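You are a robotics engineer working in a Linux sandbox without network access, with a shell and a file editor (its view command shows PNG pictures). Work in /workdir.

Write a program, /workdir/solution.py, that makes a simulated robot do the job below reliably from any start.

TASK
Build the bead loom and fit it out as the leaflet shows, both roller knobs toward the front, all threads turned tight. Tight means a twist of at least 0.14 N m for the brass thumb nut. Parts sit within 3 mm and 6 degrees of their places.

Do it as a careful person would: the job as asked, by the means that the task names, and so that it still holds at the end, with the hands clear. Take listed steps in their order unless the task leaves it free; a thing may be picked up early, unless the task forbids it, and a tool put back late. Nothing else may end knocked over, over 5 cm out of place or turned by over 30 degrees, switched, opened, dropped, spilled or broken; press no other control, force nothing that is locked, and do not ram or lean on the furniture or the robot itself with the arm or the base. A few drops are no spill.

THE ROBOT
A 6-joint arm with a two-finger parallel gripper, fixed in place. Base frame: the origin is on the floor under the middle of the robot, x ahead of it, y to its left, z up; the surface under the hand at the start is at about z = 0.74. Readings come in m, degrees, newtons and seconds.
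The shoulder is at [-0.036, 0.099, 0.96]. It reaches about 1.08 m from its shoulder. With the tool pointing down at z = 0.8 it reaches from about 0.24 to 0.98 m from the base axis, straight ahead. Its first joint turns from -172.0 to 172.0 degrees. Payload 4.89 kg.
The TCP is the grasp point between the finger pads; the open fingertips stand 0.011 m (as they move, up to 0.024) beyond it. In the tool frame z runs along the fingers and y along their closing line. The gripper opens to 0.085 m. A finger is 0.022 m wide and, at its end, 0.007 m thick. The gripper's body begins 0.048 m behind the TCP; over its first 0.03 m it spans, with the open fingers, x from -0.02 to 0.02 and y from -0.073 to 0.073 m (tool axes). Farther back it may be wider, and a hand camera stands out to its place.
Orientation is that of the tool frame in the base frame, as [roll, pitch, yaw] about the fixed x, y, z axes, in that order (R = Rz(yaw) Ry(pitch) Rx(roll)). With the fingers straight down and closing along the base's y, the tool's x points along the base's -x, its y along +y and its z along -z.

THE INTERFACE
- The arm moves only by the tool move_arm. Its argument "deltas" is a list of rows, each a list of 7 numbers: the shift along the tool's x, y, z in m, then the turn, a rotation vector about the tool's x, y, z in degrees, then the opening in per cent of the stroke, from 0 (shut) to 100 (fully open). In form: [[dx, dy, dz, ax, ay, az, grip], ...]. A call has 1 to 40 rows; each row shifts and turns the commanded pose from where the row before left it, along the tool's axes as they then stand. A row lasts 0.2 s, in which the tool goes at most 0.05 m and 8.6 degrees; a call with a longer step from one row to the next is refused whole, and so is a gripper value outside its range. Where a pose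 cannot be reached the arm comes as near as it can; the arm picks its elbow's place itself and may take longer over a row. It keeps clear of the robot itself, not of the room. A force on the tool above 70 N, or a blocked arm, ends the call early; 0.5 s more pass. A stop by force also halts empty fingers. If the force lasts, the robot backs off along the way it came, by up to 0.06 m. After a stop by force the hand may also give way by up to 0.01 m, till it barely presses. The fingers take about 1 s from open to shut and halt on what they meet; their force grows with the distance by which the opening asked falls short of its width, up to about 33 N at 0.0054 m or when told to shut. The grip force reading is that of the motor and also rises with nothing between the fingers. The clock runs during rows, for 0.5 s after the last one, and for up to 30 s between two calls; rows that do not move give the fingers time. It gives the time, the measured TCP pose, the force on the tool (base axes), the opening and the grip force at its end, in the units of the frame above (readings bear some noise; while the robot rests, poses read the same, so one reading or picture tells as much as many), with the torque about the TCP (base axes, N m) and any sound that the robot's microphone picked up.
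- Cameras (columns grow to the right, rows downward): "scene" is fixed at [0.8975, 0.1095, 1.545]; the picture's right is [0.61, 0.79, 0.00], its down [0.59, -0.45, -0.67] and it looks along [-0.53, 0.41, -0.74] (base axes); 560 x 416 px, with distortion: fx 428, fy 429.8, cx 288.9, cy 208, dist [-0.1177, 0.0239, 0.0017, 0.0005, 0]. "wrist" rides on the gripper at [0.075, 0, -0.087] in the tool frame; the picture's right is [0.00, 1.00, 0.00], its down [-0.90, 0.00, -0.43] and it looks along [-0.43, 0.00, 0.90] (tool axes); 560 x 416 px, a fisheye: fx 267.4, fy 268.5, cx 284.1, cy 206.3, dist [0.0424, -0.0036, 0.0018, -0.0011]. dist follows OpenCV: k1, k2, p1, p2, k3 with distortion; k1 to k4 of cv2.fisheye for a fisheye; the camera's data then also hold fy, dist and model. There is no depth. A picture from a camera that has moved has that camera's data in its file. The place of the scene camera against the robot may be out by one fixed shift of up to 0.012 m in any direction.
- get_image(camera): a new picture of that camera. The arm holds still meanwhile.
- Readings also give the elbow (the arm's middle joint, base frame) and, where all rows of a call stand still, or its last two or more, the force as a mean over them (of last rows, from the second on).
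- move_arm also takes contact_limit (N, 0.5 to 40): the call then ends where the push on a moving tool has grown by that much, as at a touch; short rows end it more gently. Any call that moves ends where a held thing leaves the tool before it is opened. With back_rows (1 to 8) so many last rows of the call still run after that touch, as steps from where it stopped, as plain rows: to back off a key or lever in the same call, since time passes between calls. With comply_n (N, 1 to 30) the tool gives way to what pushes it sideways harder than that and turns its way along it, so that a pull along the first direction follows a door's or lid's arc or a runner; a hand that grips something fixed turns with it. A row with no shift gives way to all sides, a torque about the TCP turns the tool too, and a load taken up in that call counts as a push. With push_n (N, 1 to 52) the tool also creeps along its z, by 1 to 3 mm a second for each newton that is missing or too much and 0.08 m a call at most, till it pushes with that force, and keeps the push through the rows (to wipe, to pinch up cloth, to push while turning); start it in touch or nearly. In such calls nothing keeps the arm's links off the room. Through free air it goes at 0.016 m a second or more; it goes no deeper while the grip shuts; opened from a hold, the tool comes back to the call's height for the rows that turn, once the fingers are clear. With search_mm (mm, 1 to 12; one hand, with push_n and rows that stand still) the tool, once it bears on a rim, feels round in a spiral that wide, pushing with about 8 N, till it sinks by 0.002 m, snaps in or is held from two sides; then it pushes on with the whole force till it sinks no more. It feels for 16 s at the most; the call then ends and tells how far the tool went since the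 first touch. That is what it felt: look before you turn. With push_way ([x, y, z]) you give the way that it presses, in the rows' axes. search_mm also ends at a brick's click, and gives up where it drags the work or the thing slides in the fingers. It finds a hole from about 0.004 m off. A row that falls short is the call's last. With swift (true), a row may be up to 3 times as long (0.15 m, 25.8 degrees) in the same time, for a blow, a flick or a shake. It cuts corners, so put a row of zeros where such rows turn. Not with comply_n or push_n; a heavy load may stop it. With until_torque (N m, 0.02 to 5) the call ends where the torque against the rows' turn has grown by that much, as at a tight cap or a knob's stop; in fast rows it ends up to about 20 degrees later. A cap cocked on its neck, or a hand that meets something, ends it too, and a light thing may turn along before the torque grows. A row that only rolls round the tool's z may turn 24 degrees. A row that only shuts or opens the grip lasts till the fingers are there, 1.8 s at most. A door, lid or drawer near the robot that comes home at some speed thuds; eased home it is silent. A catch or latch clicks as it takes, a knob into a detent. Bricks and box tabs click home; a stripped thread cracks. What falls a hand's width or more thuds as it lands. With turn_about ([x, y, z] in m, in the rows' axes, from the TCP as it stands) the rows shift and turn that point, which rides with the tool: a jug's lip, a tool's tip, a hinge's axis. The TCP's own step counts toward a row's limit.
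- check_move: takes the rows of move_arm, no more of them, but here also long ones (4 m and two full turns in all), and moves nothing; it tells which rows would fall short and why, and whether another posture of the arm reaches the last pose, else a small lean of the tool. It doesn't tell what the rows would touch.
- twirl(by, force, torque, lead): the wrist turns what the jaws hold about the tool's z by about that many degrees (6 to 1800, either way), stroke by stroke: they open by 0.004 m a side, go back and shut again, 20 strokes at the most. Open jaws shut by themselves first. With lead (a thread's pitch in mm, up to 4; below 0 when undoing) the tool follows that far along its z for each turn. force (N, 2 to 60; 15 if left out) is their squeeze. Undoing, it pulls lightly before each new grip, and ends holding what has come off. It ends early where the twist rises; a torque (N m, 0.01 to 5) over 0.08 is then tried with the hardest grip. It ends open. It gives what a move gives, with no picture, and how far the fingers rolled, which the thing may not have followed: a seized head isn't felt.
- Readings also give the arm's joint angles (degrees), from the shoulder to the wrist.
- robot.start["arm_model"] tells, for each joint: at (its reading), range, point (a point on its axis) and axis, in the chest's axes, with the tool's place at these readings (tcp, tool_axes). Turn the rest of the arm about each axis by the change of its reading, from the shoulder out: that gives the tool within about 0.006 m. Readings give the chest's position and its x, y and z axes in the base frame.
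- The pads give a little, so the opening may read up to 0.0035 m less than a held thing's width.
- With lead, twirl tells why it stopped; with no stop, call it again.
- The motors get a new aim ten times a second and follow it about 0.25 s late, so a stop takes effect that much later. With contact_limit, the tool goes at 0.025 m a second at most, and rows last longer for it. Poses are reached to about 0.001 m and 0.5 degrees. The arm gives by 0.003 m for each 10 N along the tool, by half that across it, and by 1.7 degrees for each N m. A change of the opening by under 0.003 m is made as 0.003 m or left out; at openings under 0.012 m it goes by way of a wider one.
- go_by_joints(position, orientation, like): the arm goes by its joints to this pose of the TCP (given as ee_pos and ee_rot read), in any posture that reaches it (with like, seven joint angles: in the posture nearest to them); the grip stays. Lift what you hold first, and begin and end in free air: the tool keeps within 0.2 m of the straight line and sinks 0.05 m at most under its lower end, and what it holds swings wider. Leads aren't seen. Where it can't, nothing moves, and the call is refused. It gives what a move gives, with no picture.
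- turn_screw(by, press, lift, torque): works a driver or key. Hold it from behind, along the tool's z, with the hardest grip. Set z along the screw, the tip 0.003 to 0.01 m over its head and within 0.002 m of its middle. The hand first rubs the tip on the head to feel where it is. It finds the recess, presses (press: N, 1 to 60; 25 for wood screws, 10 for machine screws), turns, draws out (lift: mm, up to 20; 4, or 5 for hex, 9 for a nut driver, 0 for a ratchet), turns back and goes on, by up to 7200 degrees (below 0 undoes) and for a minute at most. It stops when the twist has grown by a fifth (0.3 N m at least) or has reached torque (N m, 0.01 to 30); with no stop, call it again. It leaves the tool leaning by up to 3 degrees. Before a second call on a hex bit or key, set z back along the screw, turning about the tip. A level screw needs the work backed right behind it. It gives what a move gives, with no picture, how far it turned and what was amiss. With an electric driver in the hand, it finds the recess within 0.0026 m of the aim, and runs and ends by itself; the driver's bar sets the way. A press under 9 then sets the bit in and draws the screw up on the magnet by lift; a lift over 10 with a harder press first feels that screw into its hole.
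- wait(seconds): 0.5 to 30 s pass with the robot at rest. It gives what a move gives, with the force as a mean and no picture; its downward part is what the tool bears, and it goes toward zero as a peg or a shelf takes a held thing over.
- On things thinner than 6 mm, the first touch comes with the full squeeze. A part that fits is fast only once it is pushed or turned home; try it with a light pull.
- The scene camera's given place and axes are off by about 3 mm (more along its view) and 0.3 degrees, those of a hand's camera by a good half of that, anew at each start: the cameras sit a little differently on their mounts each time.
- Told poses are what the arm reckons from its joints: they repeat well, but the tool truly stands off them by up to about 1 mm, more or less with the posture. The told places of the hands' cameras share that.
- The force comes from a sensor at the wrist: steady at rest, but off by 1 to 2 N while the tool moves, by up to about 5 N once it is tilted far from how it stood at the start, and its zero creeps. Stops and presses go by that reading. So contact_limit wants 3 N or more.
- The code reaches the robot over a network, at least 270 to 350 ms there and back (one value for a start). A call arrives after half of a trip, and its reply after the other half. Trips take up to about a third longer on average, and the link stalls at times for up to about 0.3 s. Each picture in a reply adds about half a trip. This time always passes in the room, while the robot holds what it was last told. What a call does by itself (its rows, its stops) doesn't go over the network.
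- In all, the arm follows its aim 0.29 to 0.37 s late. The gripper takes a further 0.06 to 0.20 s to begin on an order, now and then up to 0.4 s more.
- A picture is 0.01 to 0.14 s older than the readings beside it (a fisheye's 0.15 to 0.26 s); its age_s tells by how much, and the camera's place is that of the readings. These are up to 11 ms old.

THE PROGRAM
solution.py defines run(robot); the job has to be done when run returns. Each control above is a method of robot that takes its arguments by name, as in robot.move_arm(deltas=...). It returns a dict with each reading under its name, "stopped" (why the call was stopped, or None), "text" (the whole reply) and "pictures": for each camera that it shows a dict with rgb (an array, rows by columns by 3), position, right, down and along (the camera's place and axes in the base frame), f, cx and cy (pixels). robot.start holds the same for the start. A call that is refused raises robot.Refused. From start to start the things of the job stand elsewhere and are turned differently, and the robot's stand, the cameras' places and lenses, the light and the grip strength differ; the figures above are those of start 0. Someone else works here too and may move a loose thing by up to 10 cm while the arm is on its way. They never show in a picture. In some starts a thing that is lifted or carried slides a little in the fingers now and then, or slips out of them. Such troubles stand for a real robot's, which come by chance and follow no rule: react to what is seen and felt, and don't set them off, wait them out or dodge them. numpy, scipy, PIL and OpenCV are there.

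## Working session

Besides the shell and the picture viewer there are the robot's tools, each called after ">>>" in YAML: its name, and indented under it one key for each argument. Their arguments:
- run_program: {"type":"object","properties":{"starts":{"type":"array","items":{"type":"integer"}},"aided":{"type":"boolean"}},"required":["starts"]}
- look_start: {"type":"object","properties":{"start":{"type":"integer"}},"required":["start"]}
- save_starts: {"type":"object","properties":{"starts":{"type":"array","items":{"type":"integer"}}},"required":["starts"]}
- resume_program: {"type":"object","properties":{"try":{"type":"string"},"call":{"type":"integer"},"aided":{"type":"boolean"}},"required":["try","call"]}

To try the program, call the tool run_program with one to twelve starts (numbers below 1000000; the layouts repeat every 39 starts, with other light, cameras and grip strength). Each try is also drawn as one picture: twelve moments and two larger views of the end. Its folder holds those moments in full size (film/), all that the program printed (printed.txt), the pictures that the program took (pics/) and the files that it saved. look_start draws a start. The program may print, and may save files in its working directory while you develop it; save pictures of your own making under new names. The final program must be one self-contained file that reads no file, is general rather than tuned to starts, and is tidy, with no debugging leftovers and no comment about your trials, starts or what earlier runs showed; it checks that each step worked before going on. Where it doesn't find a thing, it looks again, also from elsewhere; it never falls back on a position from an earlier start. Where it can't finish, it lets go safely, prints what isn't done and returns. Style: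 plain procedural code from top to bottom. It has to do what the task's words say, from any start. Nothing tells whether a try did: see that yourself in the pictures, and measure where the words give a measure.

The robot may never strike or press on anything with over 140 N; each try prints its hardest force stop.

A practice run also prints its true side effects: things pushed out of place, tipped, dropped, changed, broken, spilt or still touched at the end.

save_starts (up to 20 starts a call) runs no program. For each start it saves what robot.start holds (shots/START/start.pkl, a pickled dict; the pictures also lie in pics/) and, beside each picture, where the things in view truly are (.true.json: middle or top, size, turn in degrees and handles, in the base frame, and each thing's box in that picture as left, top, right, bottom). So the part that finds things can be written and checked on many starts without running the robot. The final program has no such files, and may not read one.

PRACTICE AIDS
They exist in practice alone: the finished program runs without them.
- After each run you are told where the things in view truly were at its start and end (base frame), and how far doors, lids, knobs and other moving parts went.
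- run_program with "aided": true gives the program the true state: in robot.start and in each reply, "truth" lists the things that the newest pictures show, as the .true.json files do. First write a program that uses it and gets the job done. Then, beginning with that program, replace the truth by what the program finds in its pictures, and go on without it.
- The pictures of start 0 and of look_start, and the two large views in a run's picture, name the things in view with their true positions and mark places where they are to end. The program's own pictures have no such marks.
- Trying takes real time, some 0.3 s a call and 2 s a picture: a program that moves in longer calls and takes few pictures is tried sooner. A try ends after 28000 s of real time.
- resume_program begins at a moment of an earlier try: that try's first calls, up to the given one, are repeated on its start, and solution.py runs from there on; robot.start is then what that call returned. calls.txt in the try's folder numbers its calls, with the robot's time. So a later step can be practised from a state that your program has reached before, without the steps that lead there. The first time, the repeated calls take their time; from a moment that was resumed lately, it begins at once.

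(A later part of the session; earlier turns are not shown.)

```bash
cd /workdir && cat src/job.py
```

```text
# ---------------------------------------------------------------- handling the parts

QUICK, GENTLE, CREEP = 0.005, 0.0015, 0.001
SEATED, PROBES, THINKING, MOST_SETBACKS = 0.0025, 12, 15, 6


def track_load():
    """Bring the held thing's pose up to date."""
    arm.held.pose = arm.pose @ arm.hold


def load_lost():
    return arm.held and arm.grip == 0 and arm.gap < 0.6 * arm.width


def lift_clear():
    """Lift the held thing off its seat or from between its neighbours."""
    thing = arm.held
    track_load()
    body, points = carry(thing.pose, SHAPES[thing.name].points), obstacles()
    beside = points[cKDTree(body[:, :2]).query(points[:, :2])[0] < 0.008]
    height = max(0.025, beside[:, 2].max(initial=0) + 0.008 - body[:, 2].min())
    reply = move(raised(arm.pose, 0.015), raised(arm.pose, height), pace=[0.004, 0.012])
    track_load()
    if reply["stopped"]:
        raise Setback(f"the {thing.name} did not come up")


def pick_up(thing, plan):
    """Grip a thing as planned and lift it clear."""
    arm.grip = min(100, 100 * (plan.width + 2 * plan.slack) / STROKE)
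    travel(backed_off(thing.pose @ plan.grasp, APPROACH))
    view = snap()
    T, score = relocate(thing, view, [0.002, 0.002, 0.0002, 0.003, 0.003, 0.05], 0.005)
    log("pick", thing.name, round(score, 2), difference(thing.pose, T) * 1e3)  # dev
    if score < 0.25 or room_to_work(T @ plan.grasp, plan.width, plan.slack, APPROACH, obstacles(thing)) < 0:
        raise Setback(f"the {thing.name} is not where it was")
    thing.pose, goal = T, T @ plan.grasp
    twins = [glimpse(thing, view, [0.001] * 3 + [0.01] * 3, NARROW, guess=T @ twin)[1] for twin in SHAPES[thing.name].twins]
    log("   twins", np.round(twins, 2)) if len(twins) > 1 else None  # dev
    if max(twins) > 1.1 * twins[0] and not thing.studied:
        raise Setback(f"the {thing.name} seems to lie another way round")
    check_neighbours(view, thing)
    thing.studied = False
    world.failed_grips.append(goal)
    move(backed_off(goal, APPROACH - 0.006), backed_off(goal, 0.003), goal, pace=[QUICK, QUICK, GENTLE], contact_limit=4)
    if distance(arm.pose, goal) > 0.003:
        raise Setback(f"the fingers met something on their way to the {thing.name}")
    set_jaws(0)
    log("   gap", arm.gap, round(plan.width, 4), difference(goal, arm.pose) * 1e3)  # dev
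    if not plan.width - 0.004 < arm.gap < plan.width + 0.002:
        raise Setback(f"the fingers did not close squarely on the {thing.name}")
    ideal = inverse(plan.grasp)
    arm.hold = nudged(ideal, difference(ideal, inverse(arm.pose) @ thing.pose) * [1, 0, 1, 0, 1, 0])
    arm.held, arm.width = thing, plan.width
    lift_clear()
    world.failed_grips.pop()


def check_hold(view):
    """See how the held thing sits in the fingers now: as gripped, slid along the pads, or swung between them."""
    thing, across = arm.held, arm.pose[:3, 1]
    down = unit(across * across[2] - Z)
    pads = pose(carry(arm.pose, (fingertip(arm.width) - 0.006) * Z), np.transpose([np.cross(across, down), across, down]))
    track_load()
    cases = [(1, 0, 0, 0)] + [(0.95, 0, drop, 0) for drop in (3, 6, 10)] + [(0.6, side, 0, 0) for side in (-4, 4)] \
        + [(0.5, 0, drop, pitch) for drop in (0, 5) for pitch in (-15, -6, 6, 15)]
    tried = []
    for trust, side, drop, pitch in cases:
        guess = pads @ shift(side * MM, 0, drop * MM) @ turn(Y, pitch) @ inverse(pads) @ thing.pose
        give = [0.003 if side else 0.0003, 0.0003, 0.003 if trust < 1 else 0.0003, 0.005, 0.1 if pitch else 0.004, 0.005]
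        T, score = glimpse(thing, view, give, WIDE if pitch else NARROW, pads, guess)
        tried.append((trust * score, score, T))
    _, score, thing.pose = max(tried, key=lambda t: t[0])
    log("hold", thing.name, np.round([t[1] for t in tried], 2), difference(arm.hold, inverse(arm.pose) @ thing.pose) * 1e3)  # dev
    arm.hold = inverse(arm.pose) @ thing.pose
    return score


def let_go():
    """Open the fingers a little and draw them back."""
    arm.held = None
    set_jaws(max(arm.gap, arm.width) + 2 * RELEASE + MM)
    move(backed_off(arm.pose, 0.015), backed_off(arm.pose, APPROACH), pace=[QUICK, 0.012])


def set_down(goal):
    """Put the held thing down at a pose."""
    thing = arm.held
    travel(raised(goal @ inverse(arm.hold), APPROACH - 0.015))
    view = snap()
    check_hold(view)
    check_neighbours(view, thing)
    T = goal @ inverse(arm.hold)
    if room_to_work(T, arm.width, RELEASE, APPROACH, obstacles()) < 0:
        raise Setback(f"the {thing.name} has slid in the fingers")
    move(raised(T, 0.02), raised(T, 0.005), raised(T, -0.004), pace=[QUICK, QUICK, CREEP], contact_limit=3.5)
    log("   down", difference(T, arm.pose) * 1e3)  # dev
    if distance(arm.pose, T) > 0.006:
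        raise Setback(f"the {thing.name} met something on its way down")
    let_go()
    thing.pose, thing.studied = goal, True


def put_aside():
    """Put the held thing down on a free place, in whatever way the grip allows."""
    thing, points = arm.held, obstacles()
    for up in [upright_axis(thing.name)] + lying_axes(thing):
        for goal in resting_places(thing, up):
            T = goal @ inverse(arm.hold)
            if angle(T[:3, 2], -Z) < 65 and room_to_work(T, arm.width, RELEASE, APPROACH, points) > 0.003:
                return set_down(goal)
    lay_down()


def lay_down():
    """Lower the held thing until it touches, over a free place if there is a way to one, and let it go."""
    thing = arm.held
    for goal in resting_places(thing, lying_axes(thing)[0]):
        over = pose([*goal[:2, 3], 0.86], thing.pose[:3, :3]) @ inverse(arm.hold)
        if route(over):
            move(*route(over))
            break
    move(raised(arm.pose, TABLE - arm.pose[2, 3]), pace=0.003, contact_limit=4)
    let_go()
    world.things.remove(thing)


# ---------------------------------------------------------------- building the loom

def check_loom(view, hosts=()):
    """Fit the bed, and the parts that make a seat, anew."""
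    T, score = relocate(world.bed, view, [0.003, 0.003, 0.0002, 0.001, 0.001, 0.02], 0.008)
    log("loom", round(score, 2), difference(world.bed.pose, T) * 1e3)  # dev
    if score < (0.4 if distance(T, world.bed.pose) > 0.002 else 0.25):
        raise Setback("the bed is not where it was")
    shift_bed(T)
    for host in hosts:
        host.part.pose, score = glimpse(host.part, view, [0.0004, 0.0004, 0.0001, 0.001, 0.001, 0.008], NARROW)
        log("   host", round(score, 2), difference(host.local, inverse(T) @ host.part.pose) * 1e3)  # dev


def lower(T, ledges, first=()):
    """Go by way of some poses down through T until the load bears, gently wherever it may catch."""
    height = (first[-1] if first else arm.pose)[2, 3] - T[2, 3]
    path, paces = list(first), [GENTLE] * len(first)
    stages = [stage for h in ledges if h > 0.01 for stage in ((h + 0.003, QUICK), (h - 0.006, GENTLE))]
    for h, pace in stages + [(0.01, QUICK), (-0.006, CREEP)]:
        if h < height:
            height = h
            path, paces = path + [raised(T, h)], paces + [pace]
    move(*path, pace=paces, contact_limit=4)
    log("   lowered", difference(T, arm.pose) * 1e3, arm.reply["contact_force"])  # dev
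    if load_lost():
        raise Setback(f"the {arm.held.name} has slipped out of the fingers")
    return arm.pose[2, 3] - T[2, 3]


def work_down(T, ledges, pivot):
    """Lower the tool to the pose T; where the load catches on a rim, lift it and try a little aside.

    pivot: the place of the upright axis about which the load may be turned. Gives whether it went home.
    """
    above, base, tries = lower(T, ledges), T, 0
    while above > SEATED and tries < PROBES:
        aside = 0.0004 * np.sqrt(tries) * turn(Z, 137.5 * tries)[:3, 0]
        twist = pose(pivot) @ turn(Z, (0, 1, -1)[tries % 3] * min(1.5, 0.2 * tries)) @ pose(-pivot)
        P = pose(aside) @ twist @ base
        before, above = above, lower(P, ledges, [raised(arm.aim, 0.0015), raised(P, above + 0.0015)])
        base, tries = (P, 0) if above < before - 0.004 else (base, tries + 1)
    return above <= SEATED


def roll_row(degrees):
    return [0.0] * 5 + [float(degrees), float(arm.grip)]


def roll(degrees, **options):
    """Turn the tool about its own z, with a light push."""
    count = int(abs(degrees) / 24) + 1
    return note(arm.robot.move_arm(deltas=[roll_row(degrees / count)] * count, push_n=5, **options))


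def free_roll(T):
    """The first and last reading of the last joint between which the hand has room to roll at the pose T."""
    points, now = obstacles(), np.degrees(joints_for(T)[5])
    free = [a for a in range(-165, 166, 15) if posture(T @ turn(Z, a - now)) is not None
            and hand_room(T @ turn(Z, a - now), arm.width + 2 * RELEASE, points) > MM]
    runs = np.split(free, np.flatnonzero(np.diff(free) > 15) + 1)
    longest = max(runs, key=len)
    if len(longest) < 3:
        raise Setback("the hand has no room to turn the nut")
    return longest[0], longest[-1]


def regrip(T, degrees):
    """Open the fingers, roll back about the tool pose T until the last joint reads so, and shut them."""
    back = degrees - np.degrees(arm.joints[5])
    count = int(abs(back) / 24) + 1
    here = T @ turn(Z, bearing(T[:3, :3].T @ arm.aim[:3, 0]))
    arm.grip = 100 * (arm.width + 2 * RELEASE) / STROKE
    rows = [roll_row(0), row(arm.aim, here)] + [roll_row(back / count)] * count
    arm.grip = 0
    return note(arm.robot.move_arm(deltas=rows + [roll_row(0)]), here @ turn(Z, back))


def screw_down(place):
    """Turn a nut, which stands on its rod, down stroke by stroke until it is tight."""
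    arm.width = PINCHES["nut"][0][1]
    T = pose(carry(seat_pose(place), (fingertip(arm.width) - 0.002) * Z), turn(Y, 180)[:3, :3])
    first, last = free_roll(T)
    T = T @ turn(Z, np.clip(np.degrees(arm.joints[5]), first, last) - np.degrees(joints_for(T)[5]))
    arm.grip = 100 * (arm.width + 2 * RELEASE) / STROKE
    travel(raised(T, APPROACH - 0.005))
    move(raised(T, 0.022), raised(T, 0.01), T, pace=[QUICK, 0.003, QUICK], contact_limit=4)
    if distance(arm.pose, T) > 0.003:
        raise Setback("the fingers met something on their way to the nut")
    turned, twist = 0, 0
    while twist < TIGHT:
        if turned > THREAD_TURN + 1000:
            raise Setback("the nut turns without getting tight")
        if turned == 0 or np.degrees(arm.joints[5]) > last - 8:
            idle = np.clip(regrip(T, first)["torque"][2], 0, 0.03)
            if abs(arm.gap - arm.width) > 0.003:
                raise Setback("the nut is not on its rod")
        start = np.degrees(arm.joints[5])
        if twist > 0.06:
            twist = roll(4)["torque"][2] - idle
        else:
            twist = 0.08 * bool(roll(last - start, until_torque=0.08)["stopped"])
        turned += max(4, np.degrees(arm.joints[5]) - start)
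        log("   turned", round(turned), round(twist, 2), arm.reply["torque"], arm.reply["contact_force"])  # dev
    let_go()
    place.done, place.part.pose = True, seat_pose(place)


def seat_part(place, goal):
    """Put the held thing into its seat, at about this pose, and see that it sits there."""
    thing, hover = arm.held, place.ledges[0] + HOVER
    heading, thread = inverse(seat_pose(place)) @ goal, THREAD * (thing.name == "nut")
    travel(raised(goal @ inverse(arm.hold), hover + 0.004))
    for _ in range(3):
        view = snap()
        sure = check_hold(view) > 0.25
        check_loom(view, place.hosts)
        goal = seat_pose(place) @ heading
        T = goal @ inverse(arm.hold)
        if not sure or room_to_work(T, arm.width, RELEASE, hover, obstacles()) < 0 or angle(T[:3, 2], -Z) > 12:
            raise Setback(f"the {thing.name} has slid in the fingers")
        move(raised(T, hover), pace=0.003)
        if work_down(raised(T, thread), place.ledges - thread, carry(goal, CHEEK_BORE * (thing.name == "cheek"))):
            break
        move(raised(arm.aim, T[2, 3] + hover + 0.004 - arm.pose[2, 3]), pace=QUICK)
    else:
        raise Setback(f"the {thing.name} did not go into its seat")
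    let_go()
    thing.pose, place.part = raised(goal, thread), thing


def confirm(place):
    """See that a part sits in its seat, now that the fingers are off it."""
    view, thing = snap(), place.part
    check_loom(view)
    T, score = glimpse(thing, view, [0.0007, 0.0007, 0.003, 0.03, 0.03, 0.03])
    log("seated", thing.name, round(score, 2), difference(thing.pose, T) * 1e3)  # dev
    if score < 0.25 or not sits(place, T, 0.0035):
        raise Setback(f"the {thing.name} does not seem to sit right")


def gap_between(thing, name, T):
    """The level distance between a thing and a part of this name at the pose T."""
    body = carry(T, SHAPES[name].points)
    return cKDTree(body[:, :2]).query(carry(thing.pose, SHAPES[thing.name].edges)[:, :2])[0].min()


def next_move(place):
    """The part to handle next for this seat, the plan for it, and whether that seats it."""
    goal = seat_pose(place)
    things = sorted(loose_parts(place.name), key=lambda t: angle(t.pose[:3, :3] @ upright_axis(t.name), Z))
    in_the_way = [t for t in loose_parts() if gap_between(t, place.name, goal) < 0.008]
    things = [t for t in things if t in in_the_way] or things
    if all(t in things[:1] for t in in_the_way):
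        for planner, thing in itertools.product((plan_seating, plan_righting, plan_turning), things):
            world.deadline = time.process_time() + THINKING
            plan = planner(thing, place)
            if plan:
                return thing, plan, planner is plan_seating
    crowding = {t: min(gap_between(t, place.name, T) for T in [goal] + [s.pose for s in things if s is not t])
                for t in loose_parts()}
    for thing in sorted(crowding, key=lambda t: crowding[t] - (t in in_the_way)):
        world.deadline = time.process_time() + THINKING
        plan = crowding[thing] < 0.07 and plan_set_down(thing, [upright_axis(thing.name)] + lying_axes(thing))
        if plan:
            return thing, plan, False
    raise Setback(f"there is no way to take a {place.name}")


def free_hand():
    """Get the hand empty and clear of things, whatever went before."""
    for put in (put_aside, put_aside, lay_down):
        stand()
        if load_lost():
            world.things.remove(arm.held)
            arm.held = None
        if arm.held:
            try:
                lift_clear()
                put()
            except Setback as setback:
                print("Setback:", setback)
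                log("SETBACK in free_hand", setback)  # dev
    if arm.grip == 0:
        set_jaws(arm.gap + 2 * RELEASE + MM)
    if arm.pose[2, 3] < CRUISE - 0.05:
        move(backed_off(arm.pose, APPROACH), pace=0.008)


def recover(place, effort):
    """After a setback at a seat: free the hand and look at how things stand."""
    spot = arm.pose[:3, 3]
    free_hand()
    if place.part or effort > 1 or np.linalg.norm(spot[:2] - world.bed.pose[:2, 3]) < 0.2:
        review_seat(place, review_loom())
        place.done &= bool(place.part)
    if not place.part:
        review(spot, 0.15)
    if missing():
        review(spot, 2, 0.11 + 0.02 * effort, 2 + effort // 2)


def advance(place, wary):
    """Take the next step toward having this seat filled."""
    if not place.part:
        if not loose_parts(place.name):
            raise Setback(f"a {place.name} was not found")
        thing, plan, seats = next_move(place)
        log("PLAN", seats, thing.name, thing.pose[:3, 3], round(plan.merit, 2), round(plan.width, 4), plan.grasp[:3, 3] * 1e3, "lean", round(angle((thing.pose @ plan.grasp)[:3, 2], -Z)), round(angle((plan.goal @ plan.grasp)[:3, 2], -Z)), plan.goal[:3, 3])  # dev
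        if not thing.studied and (wary or not seats or thing.name == "comb"):
            return look_closely(thing)
        pick_up(thing, plan)
        if not seats:
            return set_down(plan.goal)
        seat_part(place, plan.goal)
        confirm(place)
    if place.name == "nut" and place not in NO_SCREW:
        screw_down(place)
        confirm(place)
    place.done = True


def fill(place):
    """Bring a part to this seat, trying anew after each setback."""
    setbacks = recovered = 0
    for _ in range(40):
        try:
            if recovered < setbacks:
                recovered = setbacks
                recover(place, setbacks)
            if not place.done:
                advance(place, setbacks > 0)
            if place.done:
                return
        except (Setback, arm.robot.Refused) as setback:
            print("Setback:", setback)
            log("SETBACK", setback)  # dev
            setbacks += 1
            if setbacks > MOST_SETBACKS:
                break
    raise Setback(f"the {place.name} could not be put in place")


def check_work():
    """Look the loom over; take note of the seats whose parts are gone."""
    views = review_loom()
    for place in SEATS:
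        found = inspect_seat(place, views)
        log("FINAL", place.name, round(found.score, 2), sits(place, found.pose, 0.003))  # dev


NO_SCREW = NUTS[1:]


def run(robot):
    arm.robot = robot
    arm.robot = Counted(robot)  # dev
    try:
        if not restore():  # dev
            learn_arm(robot.start)
            note(robot.start)
            take_stock(survey_table())
            if missing():
                review(world.bed.pose[:3, 3], 2, 0.14, 4)
        for place in SEATS:
            if not place.done:
                checkpoint()  # dev
                fill(place)
        checkpoint()  # dev
        check_work()
    except (Setback, robot.Refused) as setback:
        print("Stopping:", setback)
        log("STOP", setback)  # dev
        free_hand()
    undone = [place.name for place in SEATS if not place.done]
    print("Not done: " + ", ".join(undone) if undone else "The loom is built.")
```

```bash
cd /workdir && cat src/mot.py src/plan.py
```

```text
# ---------------------------------------------------------------- keeping clear

BOX = np.array(list(itertools.product((0, 1), repeat=3)))
LOW, CRUISE, HIGH = 0.825, 0.93, 1.14


def ground(points, boards=BOARDS, margin=MM):
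    """The height of the table, or of the board on it, under each point."""
    heights = np.full(points.shape[:-1], TABLE)
    for thing in world.things:
        if thing.name in boards:
            board = SHAPES[thing.name].solids[0]
            over = np.all(np.abs(carry(inverse(thing.pose), points)[..., :2]) < board.half[:2] + margin, -1)
            heights = np.maximum(heights, over * (thing.pose[2, 3] + board.at[2] + board.half[2]))
    return heights


def obstacles(without=None):
    """Points on all that is known to stand on the table."""
    points = [world.tall]
    for thing in world.things:
        if thing is not without and thing is not arm.held:
            shape = SHAPES[thing.name]
            if thing.name != "tray":
                points.append(carry(thing.pose, shape.points))
    return np.vstack(points)


def room(T, blocks, points, over_ground=True):
    """How far blocks, riding on the pose T, stay from the points and the ground (0.02 at most)."""
    corners = carry(T, (blocks[:, :1] + BOX * (blocks[:, 1:] - blocks[:, :1])).reshape(-1, 3))
    near = np.all((points > corners.min(0) - 0.02) & (points < corners.max(0) + 0.02), 1)
    local = carry(inverse(T), points[near])
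    least = min(0.02, np.min(corners[:, 2] - ground(corners))) if over_ground else 0.02
    for low, high in blocks:
        least = min(least, np.maximum(low - local, local - high).max(1).min(initial=1))
    return least


def hand_room(T, gap, points):
    return min(room(T, hand_blocks(gap), points), room(T, WRIST_BLOCKS, points) - 0.005)


def posture(T):
    """Joint angles for a tool pose if the arm's links clear table, walls and leaflet there, else None."""
    joints = joints_for(T)
    if joints is None:
        return None
    pivots = forward(joints)[1]
    wrist = carry(T, -0.24 * Z)
    links = np.vstack([np.linspace(a, b, 6) for a, b in zip(pivots[2:5], [*pivots[3:5], wrist])])
    if links[:, 2].min() < TABLE + 0.14 or cdist(links, world.tall).min(initial=1) < 0.08:
        return None
    if T[2, 2] > -0.95 and cv2.pointPolygonTest(world.fence, tuple(wrist[:2]), True) < -0.13:
        return None
    return joints


def within_reach(T):
    """The pose, shifted toward the middle of the arm's reach as far as is needed; or None."""
    way = outward(T) * np.sign(0.6 - np.linalg.norm(T[:2, 3]))
    for step in np.arange(0, 0.2, 0.02):
        if posture(pose(step * way) @ T) is not None:
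            return pose(step * way) @ T
    return None


def between(A, B, pace, degrees):
    """Even steps from A to B, with B but without A."""
    step = difference(A, B)
    n = int(max(np.linalg.norm(step[:3]) / pace, np.degrees(np.linalg.norm(step[3:])) / degrees)) + 1
    return [nudged(A, step * k / n) for k in range(1, n + 1)]


def crossing(A, B, bow):
    """Poses from A to B that turn as the joints would, on a straight line or bowed like their arc."""
    first, last = joints_for(A), joints_for(B)
    if first is None or last is None:
        return [B]
    poses = []
    for t in np.linspace(0, 1, int(np.abs(last - first).max() / 0.3) + 2)[1:-1]:
        T, straight = forward(first + t * (last - first))[0], A[:3, 3] + t * (B[:3, 3] - A[:3, 3])
        poses.append(pose(straight + bow * (T[:3, 3] - straight) * [1, 1, 0], T[:3, :3]))
    return poses + [B]


def passable(path, points):
    """Whether the arm can follow these poses, from where it is, without touching anything."""
    bodies = [(np.eye(4), np.vstack([hand_blocks(arm.gap), hand_blocks(arm.grip * STROKE / 100), WRIST_BLOCKS]))]
    if arm.held:
        load = SHAPES[arm.held.name].points
        bodies.append((arm.hold, np.array([(load.min(0), load.max(0))])))
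    joints = arm.joints
    for A, B in zip([arm.pose] + path, path):
        for T in between(A, B, 0.03, 20):
            before, joints = joints, posture(T)
            if joints is None or abs(joints[5] - before[5]) > 2:
                return False
            at_end = min(np.linalg.norm(T[:2, 3] - end[:2, 3]) for end in (arm.pose, path[-1])) < 0.003
            if min(room(T @ frame, blocks, points) for frame, blocks in bodies) < (0.001 if at_end else 0.012):
                return False
    return True


def route(goal):
    """Poses that lead to the goal through free air, with a load no higher than need be; or None."""
    points, heights = obstacles(), [CRUISE, 0.89, 1.0, 1.1]
    if arm.held:
        hang = max(T[2, 3] - carry(T @ arm.hold, SHAPES[arm.held.name].edges)[:, 2].min() for T in (arm.pose, goal))
        heights = [LOW + max(hang, 0.025), LOW + 0.035 + max(hang, 0.025)] + heights
    elif min(arm.pose[2, 3], goal[2, 3]) > 0.84:
        heights = [0] + heights
    for height in heights:
        A, B = (within_reach(raised(T, max(0, height - T[2, 3]))) for T in (arm.pose, goal))
        if A is not None and B is not None:
            for bow in (0.5, 0, 1, -0.5):
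                path = [A] + crossing(A, B, bow) + [goal]
                if passable(path, points):
                    return path
    return None


# ---------------------------------------------------------------- moving

def note(reply, aim=None):
    """Take over the readings of a reply; `aim` is the commanded pose, unless the robot has set it anew."""
    arm.pose = pose(reply["ee_pos"], Rotation.from_euler("xyz", reply["ee_rot"], degrees=True).as_matrix())
    arm.aim = arm.pose if aim is None or reply["stopped"] else aim
    arm.joints = np.radians(reply["joint angles"])[arm.used]
    arm.gap = reply["finger_gap"]
    arm.time, arm.reply = reply["time"], {k: v for k, v in reply.items() if k != "pictures"}  # dev
    log("   HEARD", reply["heard"]) if reply.get("heard") else None  # dev
    return reply


def row(A, B):
    """The row that takes the tool from A to B."""
    step = difference(np.eye(4), inverse(A) @ B)
    return [*step[:3].tolist(), *np.degrees(step[3:]).tolist(), float(arm.grip)]


def move(*path, pace=0.045, **options):
    """Go through these poses on straight lines, at one pace (m a row) or one each; give the last reply."""
    poses = [arm.aim]
    for goal, length in zip(path, np.broadcast_to(pace, len(path))):
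        poses += between(poses[-1], goal, length, 8)
    for first in range(0, len(poses) - 1, 40):
        part = poses[first:first + 41]
        reply = note(arm.robot.move_arm(deltas=[row(A, B) for A, B in zip(part, part[1:])], **options), part[-1])
        if reply["stopped"]:
            log("   stopped:", reply["stopped"], reply["contact_force"]) if "as much as was asked" not in reply["stopped"] else None  # dev
            break
    return reply


def travel(goal):
    """Go to a pose through free air."""
    path = route(goal)
    if path is None:
        raise Setback("there is no free way for the arm")
    reply = move(*path)
    error = difference(goal, arm.pose)
    if not reply["stopped"] and 1 < max(np.linalg.norm(error[:3]) / 0.0018, np.linalg.norm(error[3:]) / 0.015) < 10:
        log("   off aim", error * 1e3)  # dev
        arm.aim = arm.pose
        reply = move(goal)
    if reply["stopped"] or distance(arm.pose, goal) > 0.005:
        log("   short:", reply["text"][:200], goal[:3, 3], np.degrees(joints_for(goal)))  # dev
        raise Setback(f"the arm did not arrive ({reply['stopped']})")


def stand(rows=1):
    """Rows that don't move the tool."""
    return note(arm.robot.move_arm(deltas=[row(arm.aim, arm.aim)] * rows), arm.aim)


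def set_jaws(gap):
    """Open or shut the fingers where they are."""
    arm.grip = min(100, 100 * gap / STROKE)
    stand()


# ---------------------------------------------------------------- the leaflet's steps

POCKET, RECESS, HOLE, SLOT, PEG, ROD, ROD_SHOULDER = 5, 6, 13, 7, 24, 82, 51
THREAD, THREAD_TURN, TIGHT = 0.0063, 2160, 0.2
CHEEK_TOP = 63 - POCKET
BRIDGE_TOP = CHEEK_TOP + 12
OUTWARD = {1: np.eye(4), -1: turn(Z, 180)}
KNOB_FRONT = pose(axes=np.transpose([Z, X, Y]))
AXLE_REST, CHEEK_BORE = np.array([13, 0, 19.3]) * MM, -16 * MM * X


def seat(name, at, ledges, sunk=0, axes=np.eye(4), hosts=()):
    """A part's place in the bed's axes (mm).

    ledges: how far above its place the part may catch on the loom, the highest first.
    sunk: how much of its foot the fingers have to leave free.
    """
    return Record(name=name, local=pose(np.array(at) * MM) @ axes, ledges=np.array(ledges) * MM, sunk=sunk * MM,
                  hosts=hosts, part=None, done=False)


FITTINGS = [seat("tin", (0, -25, 13 - RECESS), [RECESS], RECESS), seat("needle case", (46, 44, 30 - HOLE), [HOLE], HOLE),
            seat("blue spool", (0, 44, 18), [PEG]), seat("red spool", (-46, 44, 18), [PEG])]
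CHEEKS = {(x, y): seat("cheek", (108 * x, 42 * y, CHEEK_TOP - 31.5), np.add([ROD, ROD_SHOULDER, 0], POCKET), POCKET, OUTWARD[x])
          for x, y in CORNERS}
ROLLERS = [seat("roller", (121 * x, 0, CHEEK_TOP - 12), [24, 15], 0, KNOB_FRONT, [CHEEKS[x, -1], CHEEKS[x, 1]])
           for x in OUTWARD]
BRIDGES = {x: seat("bridge", (108.5 * x, 0, CHEEK_TOP + 6), [ROD - CHEEK_TOP], 0, OUTWARD[x]) for x in OUTWARD}
NUTS = [seat("nut", (92 * x, 42 * y, BRIDGE_TOP + 7), [ROD - BRIDGE_TOP], 2.5) for x, y in CORNERS]
COMBS = [seat("comb", (92 * x, 0, BRIDGE_TOP + 11 - SLOT), [SLOT], SLOT + 1, OUTWARD[x], [BRIDGES[x]]) for x in OUTWARD]
SEATS = [*FITTINGS, *CHEEKS.values(), *ROLLERS, *BRIDGES.values(), *NUTS, *COMBS]


def seat_pose(place):
    """Where a part is to sit, going by the bed or by the parts that take it."""
    T = world.bed.pose @ place.local
    if place.name == "roller":
        front, back = (carry(host.part.pose, AXLE_REST) for host in place.hosts)
        return pose([*(front + back)[:2] / 2, T[2, 3]], swing(T[:3, 2], (back - front) * [1, 1, 0])[:3, :3] @ T[:3, :3])
    if place.name == "comb":
        return place.hosts[0].part.pose @ inverse(place.hosts[0].local) @ place.local
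    return T


def sits(place, T, tolerance):
    """Whether a part at this pose is in its seat; a nut may stand anywhere on its thread."""
    error = inverse(world.bed.pose @ place.local) @ T
    if place.name == "nut" and not place.done:
        error[2, 3] -= np.clip(error[2, 3], 0, THREAD)
    heading = {"cheek": error[:3, 0], "bridge": error[:3, 0], "comb": np.abs(error[:3, 0])}.get(place.name, X)
    return np.linalg.norm(error[:3, 3]) < tolerance and max(angle(error[:3, 2], Z), angle(heading, X)) < 5.5


def upright_axis(name):
    return X if name == "roller" else Z


def plan_seating(thing, place):
    """The best way to take a thing straight to its seat, if it stands upright."""
    if angle(thing.pose[:3, :3] @ upright_axis(thing.name), Z) > (25 if thing.name == "bridge" else 5):
        return None
    step = {"cheek": 360, "bridge": 360, "roller": 360, "comb": 180}.get(thing.name, 30)
    goals = [seat_pose(place) @ turn(Z, heading) for heading in range(0, 360, step)]
    return plan_transfer(thing, goals, place)


def plan_righting(thing, place):
    """The best way to set a thing down upright, so that it can be seated from there."""
    return plan_set_down(thing, [upright_axis(thing.name)], lambda t: plan_seating(t, place))


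def lying_axes(thing):
    """The axes that could point up if a thing were put down about as it lies; the nearest first."""
    axes = [X] if thing.name == "roller" else [X, Z, -Z] if SHAPES[thing.name].solids[0].round else [X, -X, Y, -Y, Z, -Z]
    return sorted(axes, key=lambda axis: -thing.pose[2, :3] @ axis)[:-1] or axes


def plan_turning(thing, place):
    """The best way to put a thing down so that it can be set upright from there."""
    return plan_set_down(thing, lying_axes(thing), lambda t: plan_righting(t, place))
```

```bash
cd /workdir && cat src/geo.py src/kit.py src/kin.py
```

```text
import itertools
import time

import cv2
import numpy as np
from scipy.spatial import cKDTree
from scipy.spatial.distance import cdist
from scipy.spatial.transform import Rotation

MM = 0.001
X, Y, Z = np.eye(3)


class Record:
    """A bag of named values."""

    def __init__(self, **values):
        vars(self).update(values)


class Setback(Exception):
    """A step did not work out; the text says why."""


# ---------------------------------------------------------------- poses (4 x 4 matrices)

def unit(v):
    v = np.asarray(v, float)
    return v / (np.linalg.norm(v, axis=-1, keepdims=True) + 1e-12)


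def pose(place=(0, 0, 0), axes=np.eye(3)):
    T = np.eye(4)
    T[:3, :3], T[:3, 3] = axes, place
    return T


def shift(x=0.0, y=0.0, z=0.0):
    return pose((x, y, z))


def raised(T, height):
    return shift(z=height) @ T


def turn(axis, degrees):
    return pose(axes=Rotation.from_rotvec(unit(axis) * np.radians(degrees)).as_matrix())


def turn_at(place, axis, degrees):
    return pose(place) @ turn(axis, degrees) @ pose(-place)


def inverse(T):
    return np.linalg.inv(T)


def carry(T, points):
    return points @ T[:3, :3].T + T[:3, 3]


def nudged(T, step):
    """T shifted by step[:3] and turned about its own origin by step[3:], in outer axes."""
    return pose(T[:3, 3] + step[:3], Rotation.from_rotvec(step[3:]).as_matrix() @ T[:3, :3])


def difference(A, B):
    """The step with which nudged() takes A to B."""
    return np.r_[B[:3, 3] - A[:3, 3], Rotation.from_matrix(B[:3, :3] @ A[:3, :3].T).as_rotvec()]


def distance(A, B):
    return np.linalg.norm(A[:3, 3] - B[:3, 3])


def angle(a, b):
    return np.degrees(np.arccos(np.clip(unit(a) @ unit(b), -1, 1)))


def swing(a, b):
    """The shortest turn that takes direction a to direction b."""
    axis = np.cross(a, b)
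    return turn(axis if np.linalg.norm(axis) > 1e-9 else np.cross(a, [0.6, 0.5, 0.6]), angle(a, b))


def bearing(v):
    return np.degrees(np.arctan2(v[1], v[0]))


# ---------------------------------------------------------------- solid models

def block(colour, size, at=(0, 0, 0)):
    return Record(round=False, colour=colour, half=np.array(size) * MM / 2, at=np.array(at) * MM)


def drum(colour, width, length, at=(0, 0, 0)):
    return Record(round=True, colour=colour, half=np.array([width, width, length]) * MM / 2,
                  at=np.array(at) * MM)


def depth_outside(piece, points):
    """Signed distance of points from a block or drum."""
    d = points - piece.at
    if piece.round:
        q = np.stack([np.hypot(d[..., 0], d[..., 1]), np.abs(d[..., 2])], -1) - piece.half[1:]
    else:
        q = np.abs(d) - piece.half
    return np.linalg.norm(np.maximum(q, 0), axis=-1) + np.minimum(q.max(-1), 0)


def clearance(shape, points):
    """Signed distance of points, given in the shape's axes, from its material."""
    d = np.min([depth_outside(p, points) for p in shape.solids], 0)
    for cut in shape.cuts:
        d = np.maximum(d, -depth_outside(cut, points))
    return d


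def spread(half, spacing):
    n = max(1, round(2 * half / spacing))
    return (np.arange(n) + 0.5) * 2 / n - 1


def circle(radius, spacing):
    a = np.pi * spread(max(np.pi * radius, 6 * spacing), spacing)
    return np.stack([np.cos(a), np.sin(a), 0 * a], -1)


def piece_edges(piece, spacing):
    """Rows of (point in units of the half sizes, one face's normal, the other's)."""
    if piece.round:
        return [(r + s * Z, r, s * Z) for s in (-1, 1) for r in circle(piece.half[0], spacing)]
    rows = []
    for k, s, t in itertools.product(range(3), (-1, 1), (-1, 1)):
        along, a, b = np.roll(np.eye(3), -k, 0)
        rows += [(u * along + s * a + t * b, s * a, t * b) for u in spread(piece.half[k], spacing)]
    return rows


def piece_faces(piece, spacing):
    """Rows of (point in units of the half sizes, normal)."""
    rows = []
    for k, s in itertools.product((2,) if piece.round else range(3), (-1, 1)):
        normal, a, b = np.roll(np.eye(3), -k, 0)
        rows += [(s * normal + u * a + v * b, s * normal)
                 for u in spread(piece.half @ a, spacing) for v in spread(piece.half @ b, spacing)
                 if not piece.round or np.hypot(u, v) < 0.9]
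    if piece.round:
        rows += [(r + u * Z, r) for u in spread(piece.half[2], spacing)
                 for r in circle(piece.half[0], spacing)]
    return rows


def model(solids, cuts=(), spacing=2.5, rests=((Z, 0),), twins=(), shaded=-999):
    """A shape of solids less cuts, with sample points on its edges and faces.

    rests: each way it may lie, as (its axis that points up, the turn after which it looks alike).
    twins: the axes, through its first solid, about which half a turn changes only details of its look.
    shaded: the height below which its edges are lost in its shadow.
    """
    shape = Record(solids=solids, cuts=list(cuts), spacing=spacing * MM, rests=rests, templates={},
                   twins=[np.eye(4)] + [turn_at(solids[0].at, axis, 180) for axis in twins])
    edges, faces, colours = [], [], []
    for piece in shape.solids + shape.cuts:
        at, a, b = np.array(piece_edges(piece, shape.spacing)).transpose(1, 0, 2)
        points = piece.at + piece.half * at
        filled = sum(clearance(shape, points + 0.1 * MM * (s * a + t * b)) < 0
                     for s in (-1, 1) for t in (-1, 1))
        keep = (filled == 1) | (filled == 2) & (piece.half[2] < 0.1 * MM)
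        edges.append(np.hstack([points, np.cross(a, b)])[keep & (points[:, 2] > shaded * MM)])
    for piece in solids:
        at, normals = np.array(piece_faces(piece, 1.6 * shape.spacing)).transpose(1, 0, 2)
        points = piece.at + piece.half * at
        keep = (clearance(shape, points + 0.03 * MM * normals) > 0) \
            & (clearance(shape, points - 0.03 * MM * normals) < 0)
        faces.append(np.hstack([points, normals])[keep])
        colours += [piece.colour] * keep.sum()
    shape.edges, shape.tangents = np.hsplit(np.vstack(edges), 2)
    shape.faces, shape.normals = np.hsplit(np.vstack(faces), 2)
    shape.colours = np.array(colours)
    shape.points = np.vstack([shape.edges, shape.faces])
    shape.core = shape.faces - 2.5 * MM * shape.normals
    shape.core = shape.core[clearance(shape, shape.core) < -2 * MM]
    shape.radius = np.linalg.norm(shape.points, axis=1).max()
    return shape


def passage(piece, starts, ways):
    """Where rays enter and leave a block or drum, as lengths along them."""
    d = starts - piece.at
    ways = np.where(np.abs(ways) < 1e-9, 1e-9, ways)
    a, b = (-piece.half - d) / ways, (piece.half - d) / ways
    enter, leave = np.minimum(a, b).max(-1), np.maximum(a, b).min(-1)
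    if piece.round:
        flat = ways[:, 0] ** 2 + ways[:, 1] ** 2
        middle = -(d[:, 0] * ways[:, 0] + d[:, 1] * ways[:, 1]) / flat
        room = middle ** 2 - (d[:, 0] ** 2 + d[:, 1] ** 2 - piece.half[0] ** 2) / flat
        half = np.sqrt(np.maximum(room, 0))
        enter, leave = np.maximum(enter, middle - half), np.minimum(leave, middle + half)
    return np.maximum(enter, 0), leave


def screened(shape, points, eye):
    """Which points the shape hides from the eye (all in the shape's axes)."""
    ways = unit(eye - points)
    hollows = [passage(cut, points, ways) for cut in shape.cuts]
    hidden = np.zeros(len(points), bool)
    for piece in shape.solids:
        enter, leave = passage(piece, points, ways)
        length = leave - enter
        for a, b in hollows:
            length = length - np.maximum(np.minimum(leave, b) - np.maximum(enter, a), 0)
        hidden |= length > 0.15 * MM
    return hidden


def outline(shape, eye):
    """Points and directions of the edges and round flanks that the eye sees."""
    points, tangents = [shape.edges], [shape.tangents]
    for piece in shape.solids:
        way = (eye - piece.at) * [1, 1, 0]
        if not piece.round or piece.half[2] < MM or np.linalg.norm(way) < 1.5 * piece.half[0]:
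            continue
        c = piece.half[0] / np.linalg.norm(way)
        along = spread(piece.half[2], shape.spacing)[:, None] * Z
        for side in (-1, 1):
            out = c * unit(way) + side * np.sqrt(1 - c * c) * unit([-way[1], way[0], 0])
            points.append(piece.at + piece.half * (along + out))
            tangents.append(0 * along + Z)
    points, tangents = np.vstack(points), np.vstack(tangents)
    seen = ~screened(shape, points, eye)
    return points[seen], tangents[seen]


def facing(shape, eye):
    """Points and colours of the faces that the eye sees."""
    seen = (np.sum(unit(eye - shape.faces) * shape.normals, 1) > 0.3) & (shape.colours != ANY)
    seen[seen] = ~screened(shape, shape.faces[seen], eye)
    return shape.faces[seen], shape.colours[seen]


# ---------------------------------------------------------------- the kit (models in mm)

TABLE = 0.74
PINE, WALNUT, FELT, BRASS, RED, BLUE, TEAL, PINK, PLAIN, TOOTHED, BLACK, ANY = range(12)
# Per colour: hue and its spread (degrees), least and greatest saturation (log-RGB), greatest brightness.
PALETTE = np.array([[-55, 10, 0.2, 0.58, 999], [-32, 11, 0.12, 0.6, 999], [113, 35, 0.04, 0.18, 999],
                    [-76, 10, 0.48, 4, 999], [-2, 12, 0.55, 4, 999], [120, 15, 0.3, 4, 999],
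                    [180, 20, 0.3, 4, 999], [25, 13, 0.28, 4, 999], [0, 1e4, -1, 0.1, 999],
                    [0, 1e4, -1, 0.2, 999], [0, 1e4, -1, 0.2, 80]], np.float32)
TOOTH_PITCH = 0.00286
BOARDS = ("bed", "tray", "comb block")
PARTS = {"roller": 2, "bridge": 2, "cheek": 4, "tin": 1, "red spool": 1, "blue spool": 1,
         "needle case": 1, "nut": 4, "comb": 2}
TWO_ENDED = ("red spool", "blue spool")
HOLDERS = {"roller": "chocks", "needle case": "ring"}
STROKE = 0.085
CORNERS = list(itertools.product((-1, 1), (1, -1)))
HALF_UP = unit([1, 0, 1])

SHAPES = {
    "bed": model([block(PINE, (291.5, 135.5, 19.5), (0, 0, -10.25))]
                 + [drum(ANY, 5.4, 87, (92 * x, 42 * y, 38)) for x, y in CORNERS]
                 + [drum(PINE, 5.6, 24, (x, 44, 11.5)) for x in (-46, 0)],
                 [block(ANY, (59, 20.5, 5.5), (108 * x, 42 * y, -3.25)) for x, y in CORNERS]
                 + [drum(ANY, 46.9, 5.5, (0, -25, -3.25)), drum(ANY, 15.6, 12.5, (46, 44, -6.75))],
                 4, [(Z, 180)], [Z], -19),
    "tray": model([block(PINE, (220, 260, 8)), block(FELT, (212, 252, 0.1), (0, 0, 4.05))],
                  [], 7, [(Z, 180)], [], -3.9),
    "comb block": model([block(PINE, (80, 70, 8))],
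                        [block(ANY, (7.5, 50, 6), (22.5 * x, 0, 1)) for x in (-1, 1)], 3, [(Z, 180)]),
    "ring": model([drum(PINE, 24.5, 14, (0, 0, -23))], [drum(ANY, 16.5, 14, (0, 0, -23))]),
    "chocks": model([block(PINE, (12, 4.5, 6), (-6, 14.5 * y, 29 * z)) for y, z in CORNERS]),
    "cheek": model([block(PINE, (56.7, 17.7, 62.8))],
                   [drum(ANY, 6.7, 62.8, (-16, 0, 0)), block(ANY, (8.7, 17.7, 15.6), (13, 0, 23.6))],
                   2.5, [(Z, 180), (Y, 180), (X, 180), (unit([0, 5, 2]), 360)], [X, Y, Z]),
    "bridge": model([block(WALNUT, (52.7, 101.7, 11.6))],
                    [block(ANY, (33, 67.3, 11.6), (9.85, 0, 0)), block(ANY, (6.8, 49.4, 9), (-16.5, 0, 1.3))]
                    + [drum(ANY, 6.8, 11.6, (-16.5, 42 * y, 0)) for y in (-1, 1)], 2.5, [(Z, 360)], [X]),
    "roller": model([drum(WALNUT, 24, 64), drum(ANY, 6.6, 103.6, (0, 0, -0.2)), drum(TEAL, 22.7, 14, (0, 0, -59))],
                    [], 2.5, [(X, 360)]),
    "comb": model([block(ANY, (5.9, 48, 18.5), (0, 0, -1.75)), block(TOOTHED, (5.9, 48, 3.5), (0, 0, 9.25))],
                  [], 2, [(Z, 180), (X, 360)]),
    "tin": model([drum(PINK, 43.6, 17.9, (0, 0, -4.05)), drum(PLAIN, 45.3, 7.8, (0, 0, 8.8)),
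                  drum(ANY, 35.5, 0.1, (0, 0, 12.75))], [], 2.5, [(Z, 0), (unit([1, 0, 3]), 360)]),
    "needle case": model([drum(BRASS, 13.8, 44.2, (0, 0, -7.9)), drum(BLACK, 14.1, 15, (0, 0, 21.7))],
                         [], 2, [(Z, 0), (X, 360)]),
    "nut": model([drum(BRASS, 21.2, 10, (0, 0, 1.7)), drum(BRASS, 14, 3.6, (0, 0, -5.1))],
                 [drum(ANY, 6.1, 13.6, (0, 0, -0.1))], 2, [(Z, 0), (-Z, 0), (X, 360)], [X]),
}
for spool, thread in (("red spool", RED), ("blue spool", BLUE)):
    SHAPES[spool] = model([drum(thread, 24.7, 31)] + [drum(PINE, 26, 2.2, (0, 0, z)) for z in (-16.6, 16.6)],
                          [drum(ANY, 6.8, 35.4)], 2, [(Z, 0), (X, 180), (HALF_UP, 360)])


def fingertip(gap):
    """How far the fingertips stand beyond the TCP at this opening."""
    return np.sqrt(0.0575 ** 2 - (gap / 2 - 0.0055) ** 2) - 0.0339


def hand_blocks(gap):
    """The fingers, their links and the palm in tool axes, as (low corner, high corner)."""
    y, z = gap / 2 / MM, fingertip(gap) / MM
    wide = max(y + 32, 64)
    side = [((-11, y, z - 38), (11, y + 7.5, z)),
            ((-8, y + 7, z - 38), (8, y + 13, z - 9)),
            ((-14, y + 1, z - 58), (14, y + 17, z - 37)),
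            ((-14, y + 17, z - 58), (14, y + 32, z - 44)),
            ((-20, min(y, 14), -90), (20, wide, z - 56))]
    other = [((a[0], -b[1], a[2]), (b[0], -a[1], b[2])) for a, b in side]
    return np.array(side + other + [((-32, -38, -90), (32, 38, -64))]) * MM


WRIST_BLOCKS = np.array([((-44, -44, -230), (44, 44, -90)), ((30, -30, -140), (104, 30, -70))]) * MM


# ---------------------------------------------------------------- the arm's kinematics

# Against the first joint's angle: the least angle of the second at which the elbow clears the mast.
ELBOW_CLEAR = [0, 40, 75, 90, 110, 120], [-25, -16, -12, -7, 0, 12]

arm = Record(grip=100, held=None)


def learn_arm(start):
    """Take the joint axes of the arm, in the base frame, from the start's reading."""
    spec = start["arm_model"]
    chest = pose(start["chest position"], np.transpose(start["chest axes"]))
    arm.used = [i for i, (low, high) in enumerate(spec["range"]) if high > low]
    arm.home = np.radians(spec["at"])[arm.used]
    arm.limits = np.radians(spec["range"])[arm.used]
    arm.pivots = carry(chest, np.array(spec["point"])[arm.used])
    arm.axes = unit(np.array(spec["axis"])[arm.used] @ chest[:3, :3].T)
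    arm.tool = chest @ pose(spec["tcp"], Rotation.from_matrix(np.transpose(spec["tool_axes"])).as_matrix())


def forward(joints):
    """The tool's pose, and a point and the direction of each joint's axis."""
    turns = Rotation.from_rotvec(arm.axes * (joints - arm.home)[:, None]).as_matrix()
    T, pivots, axes = np.eye(4), [], []
    for R, pivot, axis in zip(turns, arm.pivots, arm.axes):
        pivots.append(carry(T, pivot))
        axes.append(T[:3, :3] @ axis)
        T = T @ pose(pivot - R @ pivot, R)
    return T @ arm.tool, np.array(pivots), np.array(axes)


def outward(T):
    """The level direction from the arm's first axis to a pose."""
    return unit((T[:3, 3] - arm.pivots[0]) * [1, 1, 0])


def joints_for(goal):
    """Joint angles for a tool pose in the start's posture, or None if it is out of easy reach."""
    wrist = goal @ shift(z=-(arm.tool[:3, 3] - arm.pivots[4]) @ arm.tool[:3, 2])
    if not 0.25 < np.linalg.norm(wrist[:3, 3] - arm.pivots[0]) < 0.93:
        return None
    joints = arm.home.copy()
    joints[0] += np.radians(bearing(outward(wrist)) - bearing(outward(arm.tool)))
    twist = forward(joints)[0][:3, :3].T @ goal[:3, :3]
    joints[5] += np.arctan2(twist[1, 0] - twist[0, 1], twist[0, 0] + twist[1, 1])
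    for _ in range(20):
        T, pivots, axes = forward(joints)
        error = difference(T, goal)
        if np.abs(error).max() < 5e-4:
            joints[5] = (joints[5] + np.pi) % (2 * np.pi) - np.pi
            spare = np.minimum(joints - arm.limits[:, 0], arm.limits[:, 1] - joints)
            easy = np.all(np.degrees(spare) > [5, 5, 12, 5, 5, 5]) and np.sin(joints[4]) > 0.4
            easy &= np.degrees(joints[1]) > np.interp(np.degrees(joints[0]), *ELBOW_CLEAR)
            easy &= np.linalg.norm((goal[:3, 3] - arm.pivots[0])[:2]) > 0.275
            return joints if easy else None
        J = np.hstack([np.cross(axes, T[:3, 3] - pivots), axes])
        step = np.linalg.solve(J @ J.T + 1e-5 * np.eye(6), J @ error)
        joints += step * min(1, 0.5 / np.abs(step).max())
    return None


def upright(x, y, z, facing):
    """The tool pointing down, its camera looking toward the bearing `facing`."""
    return shift(x, y, z) @ turn(Z, facing) @ turn(Y, 180)
```

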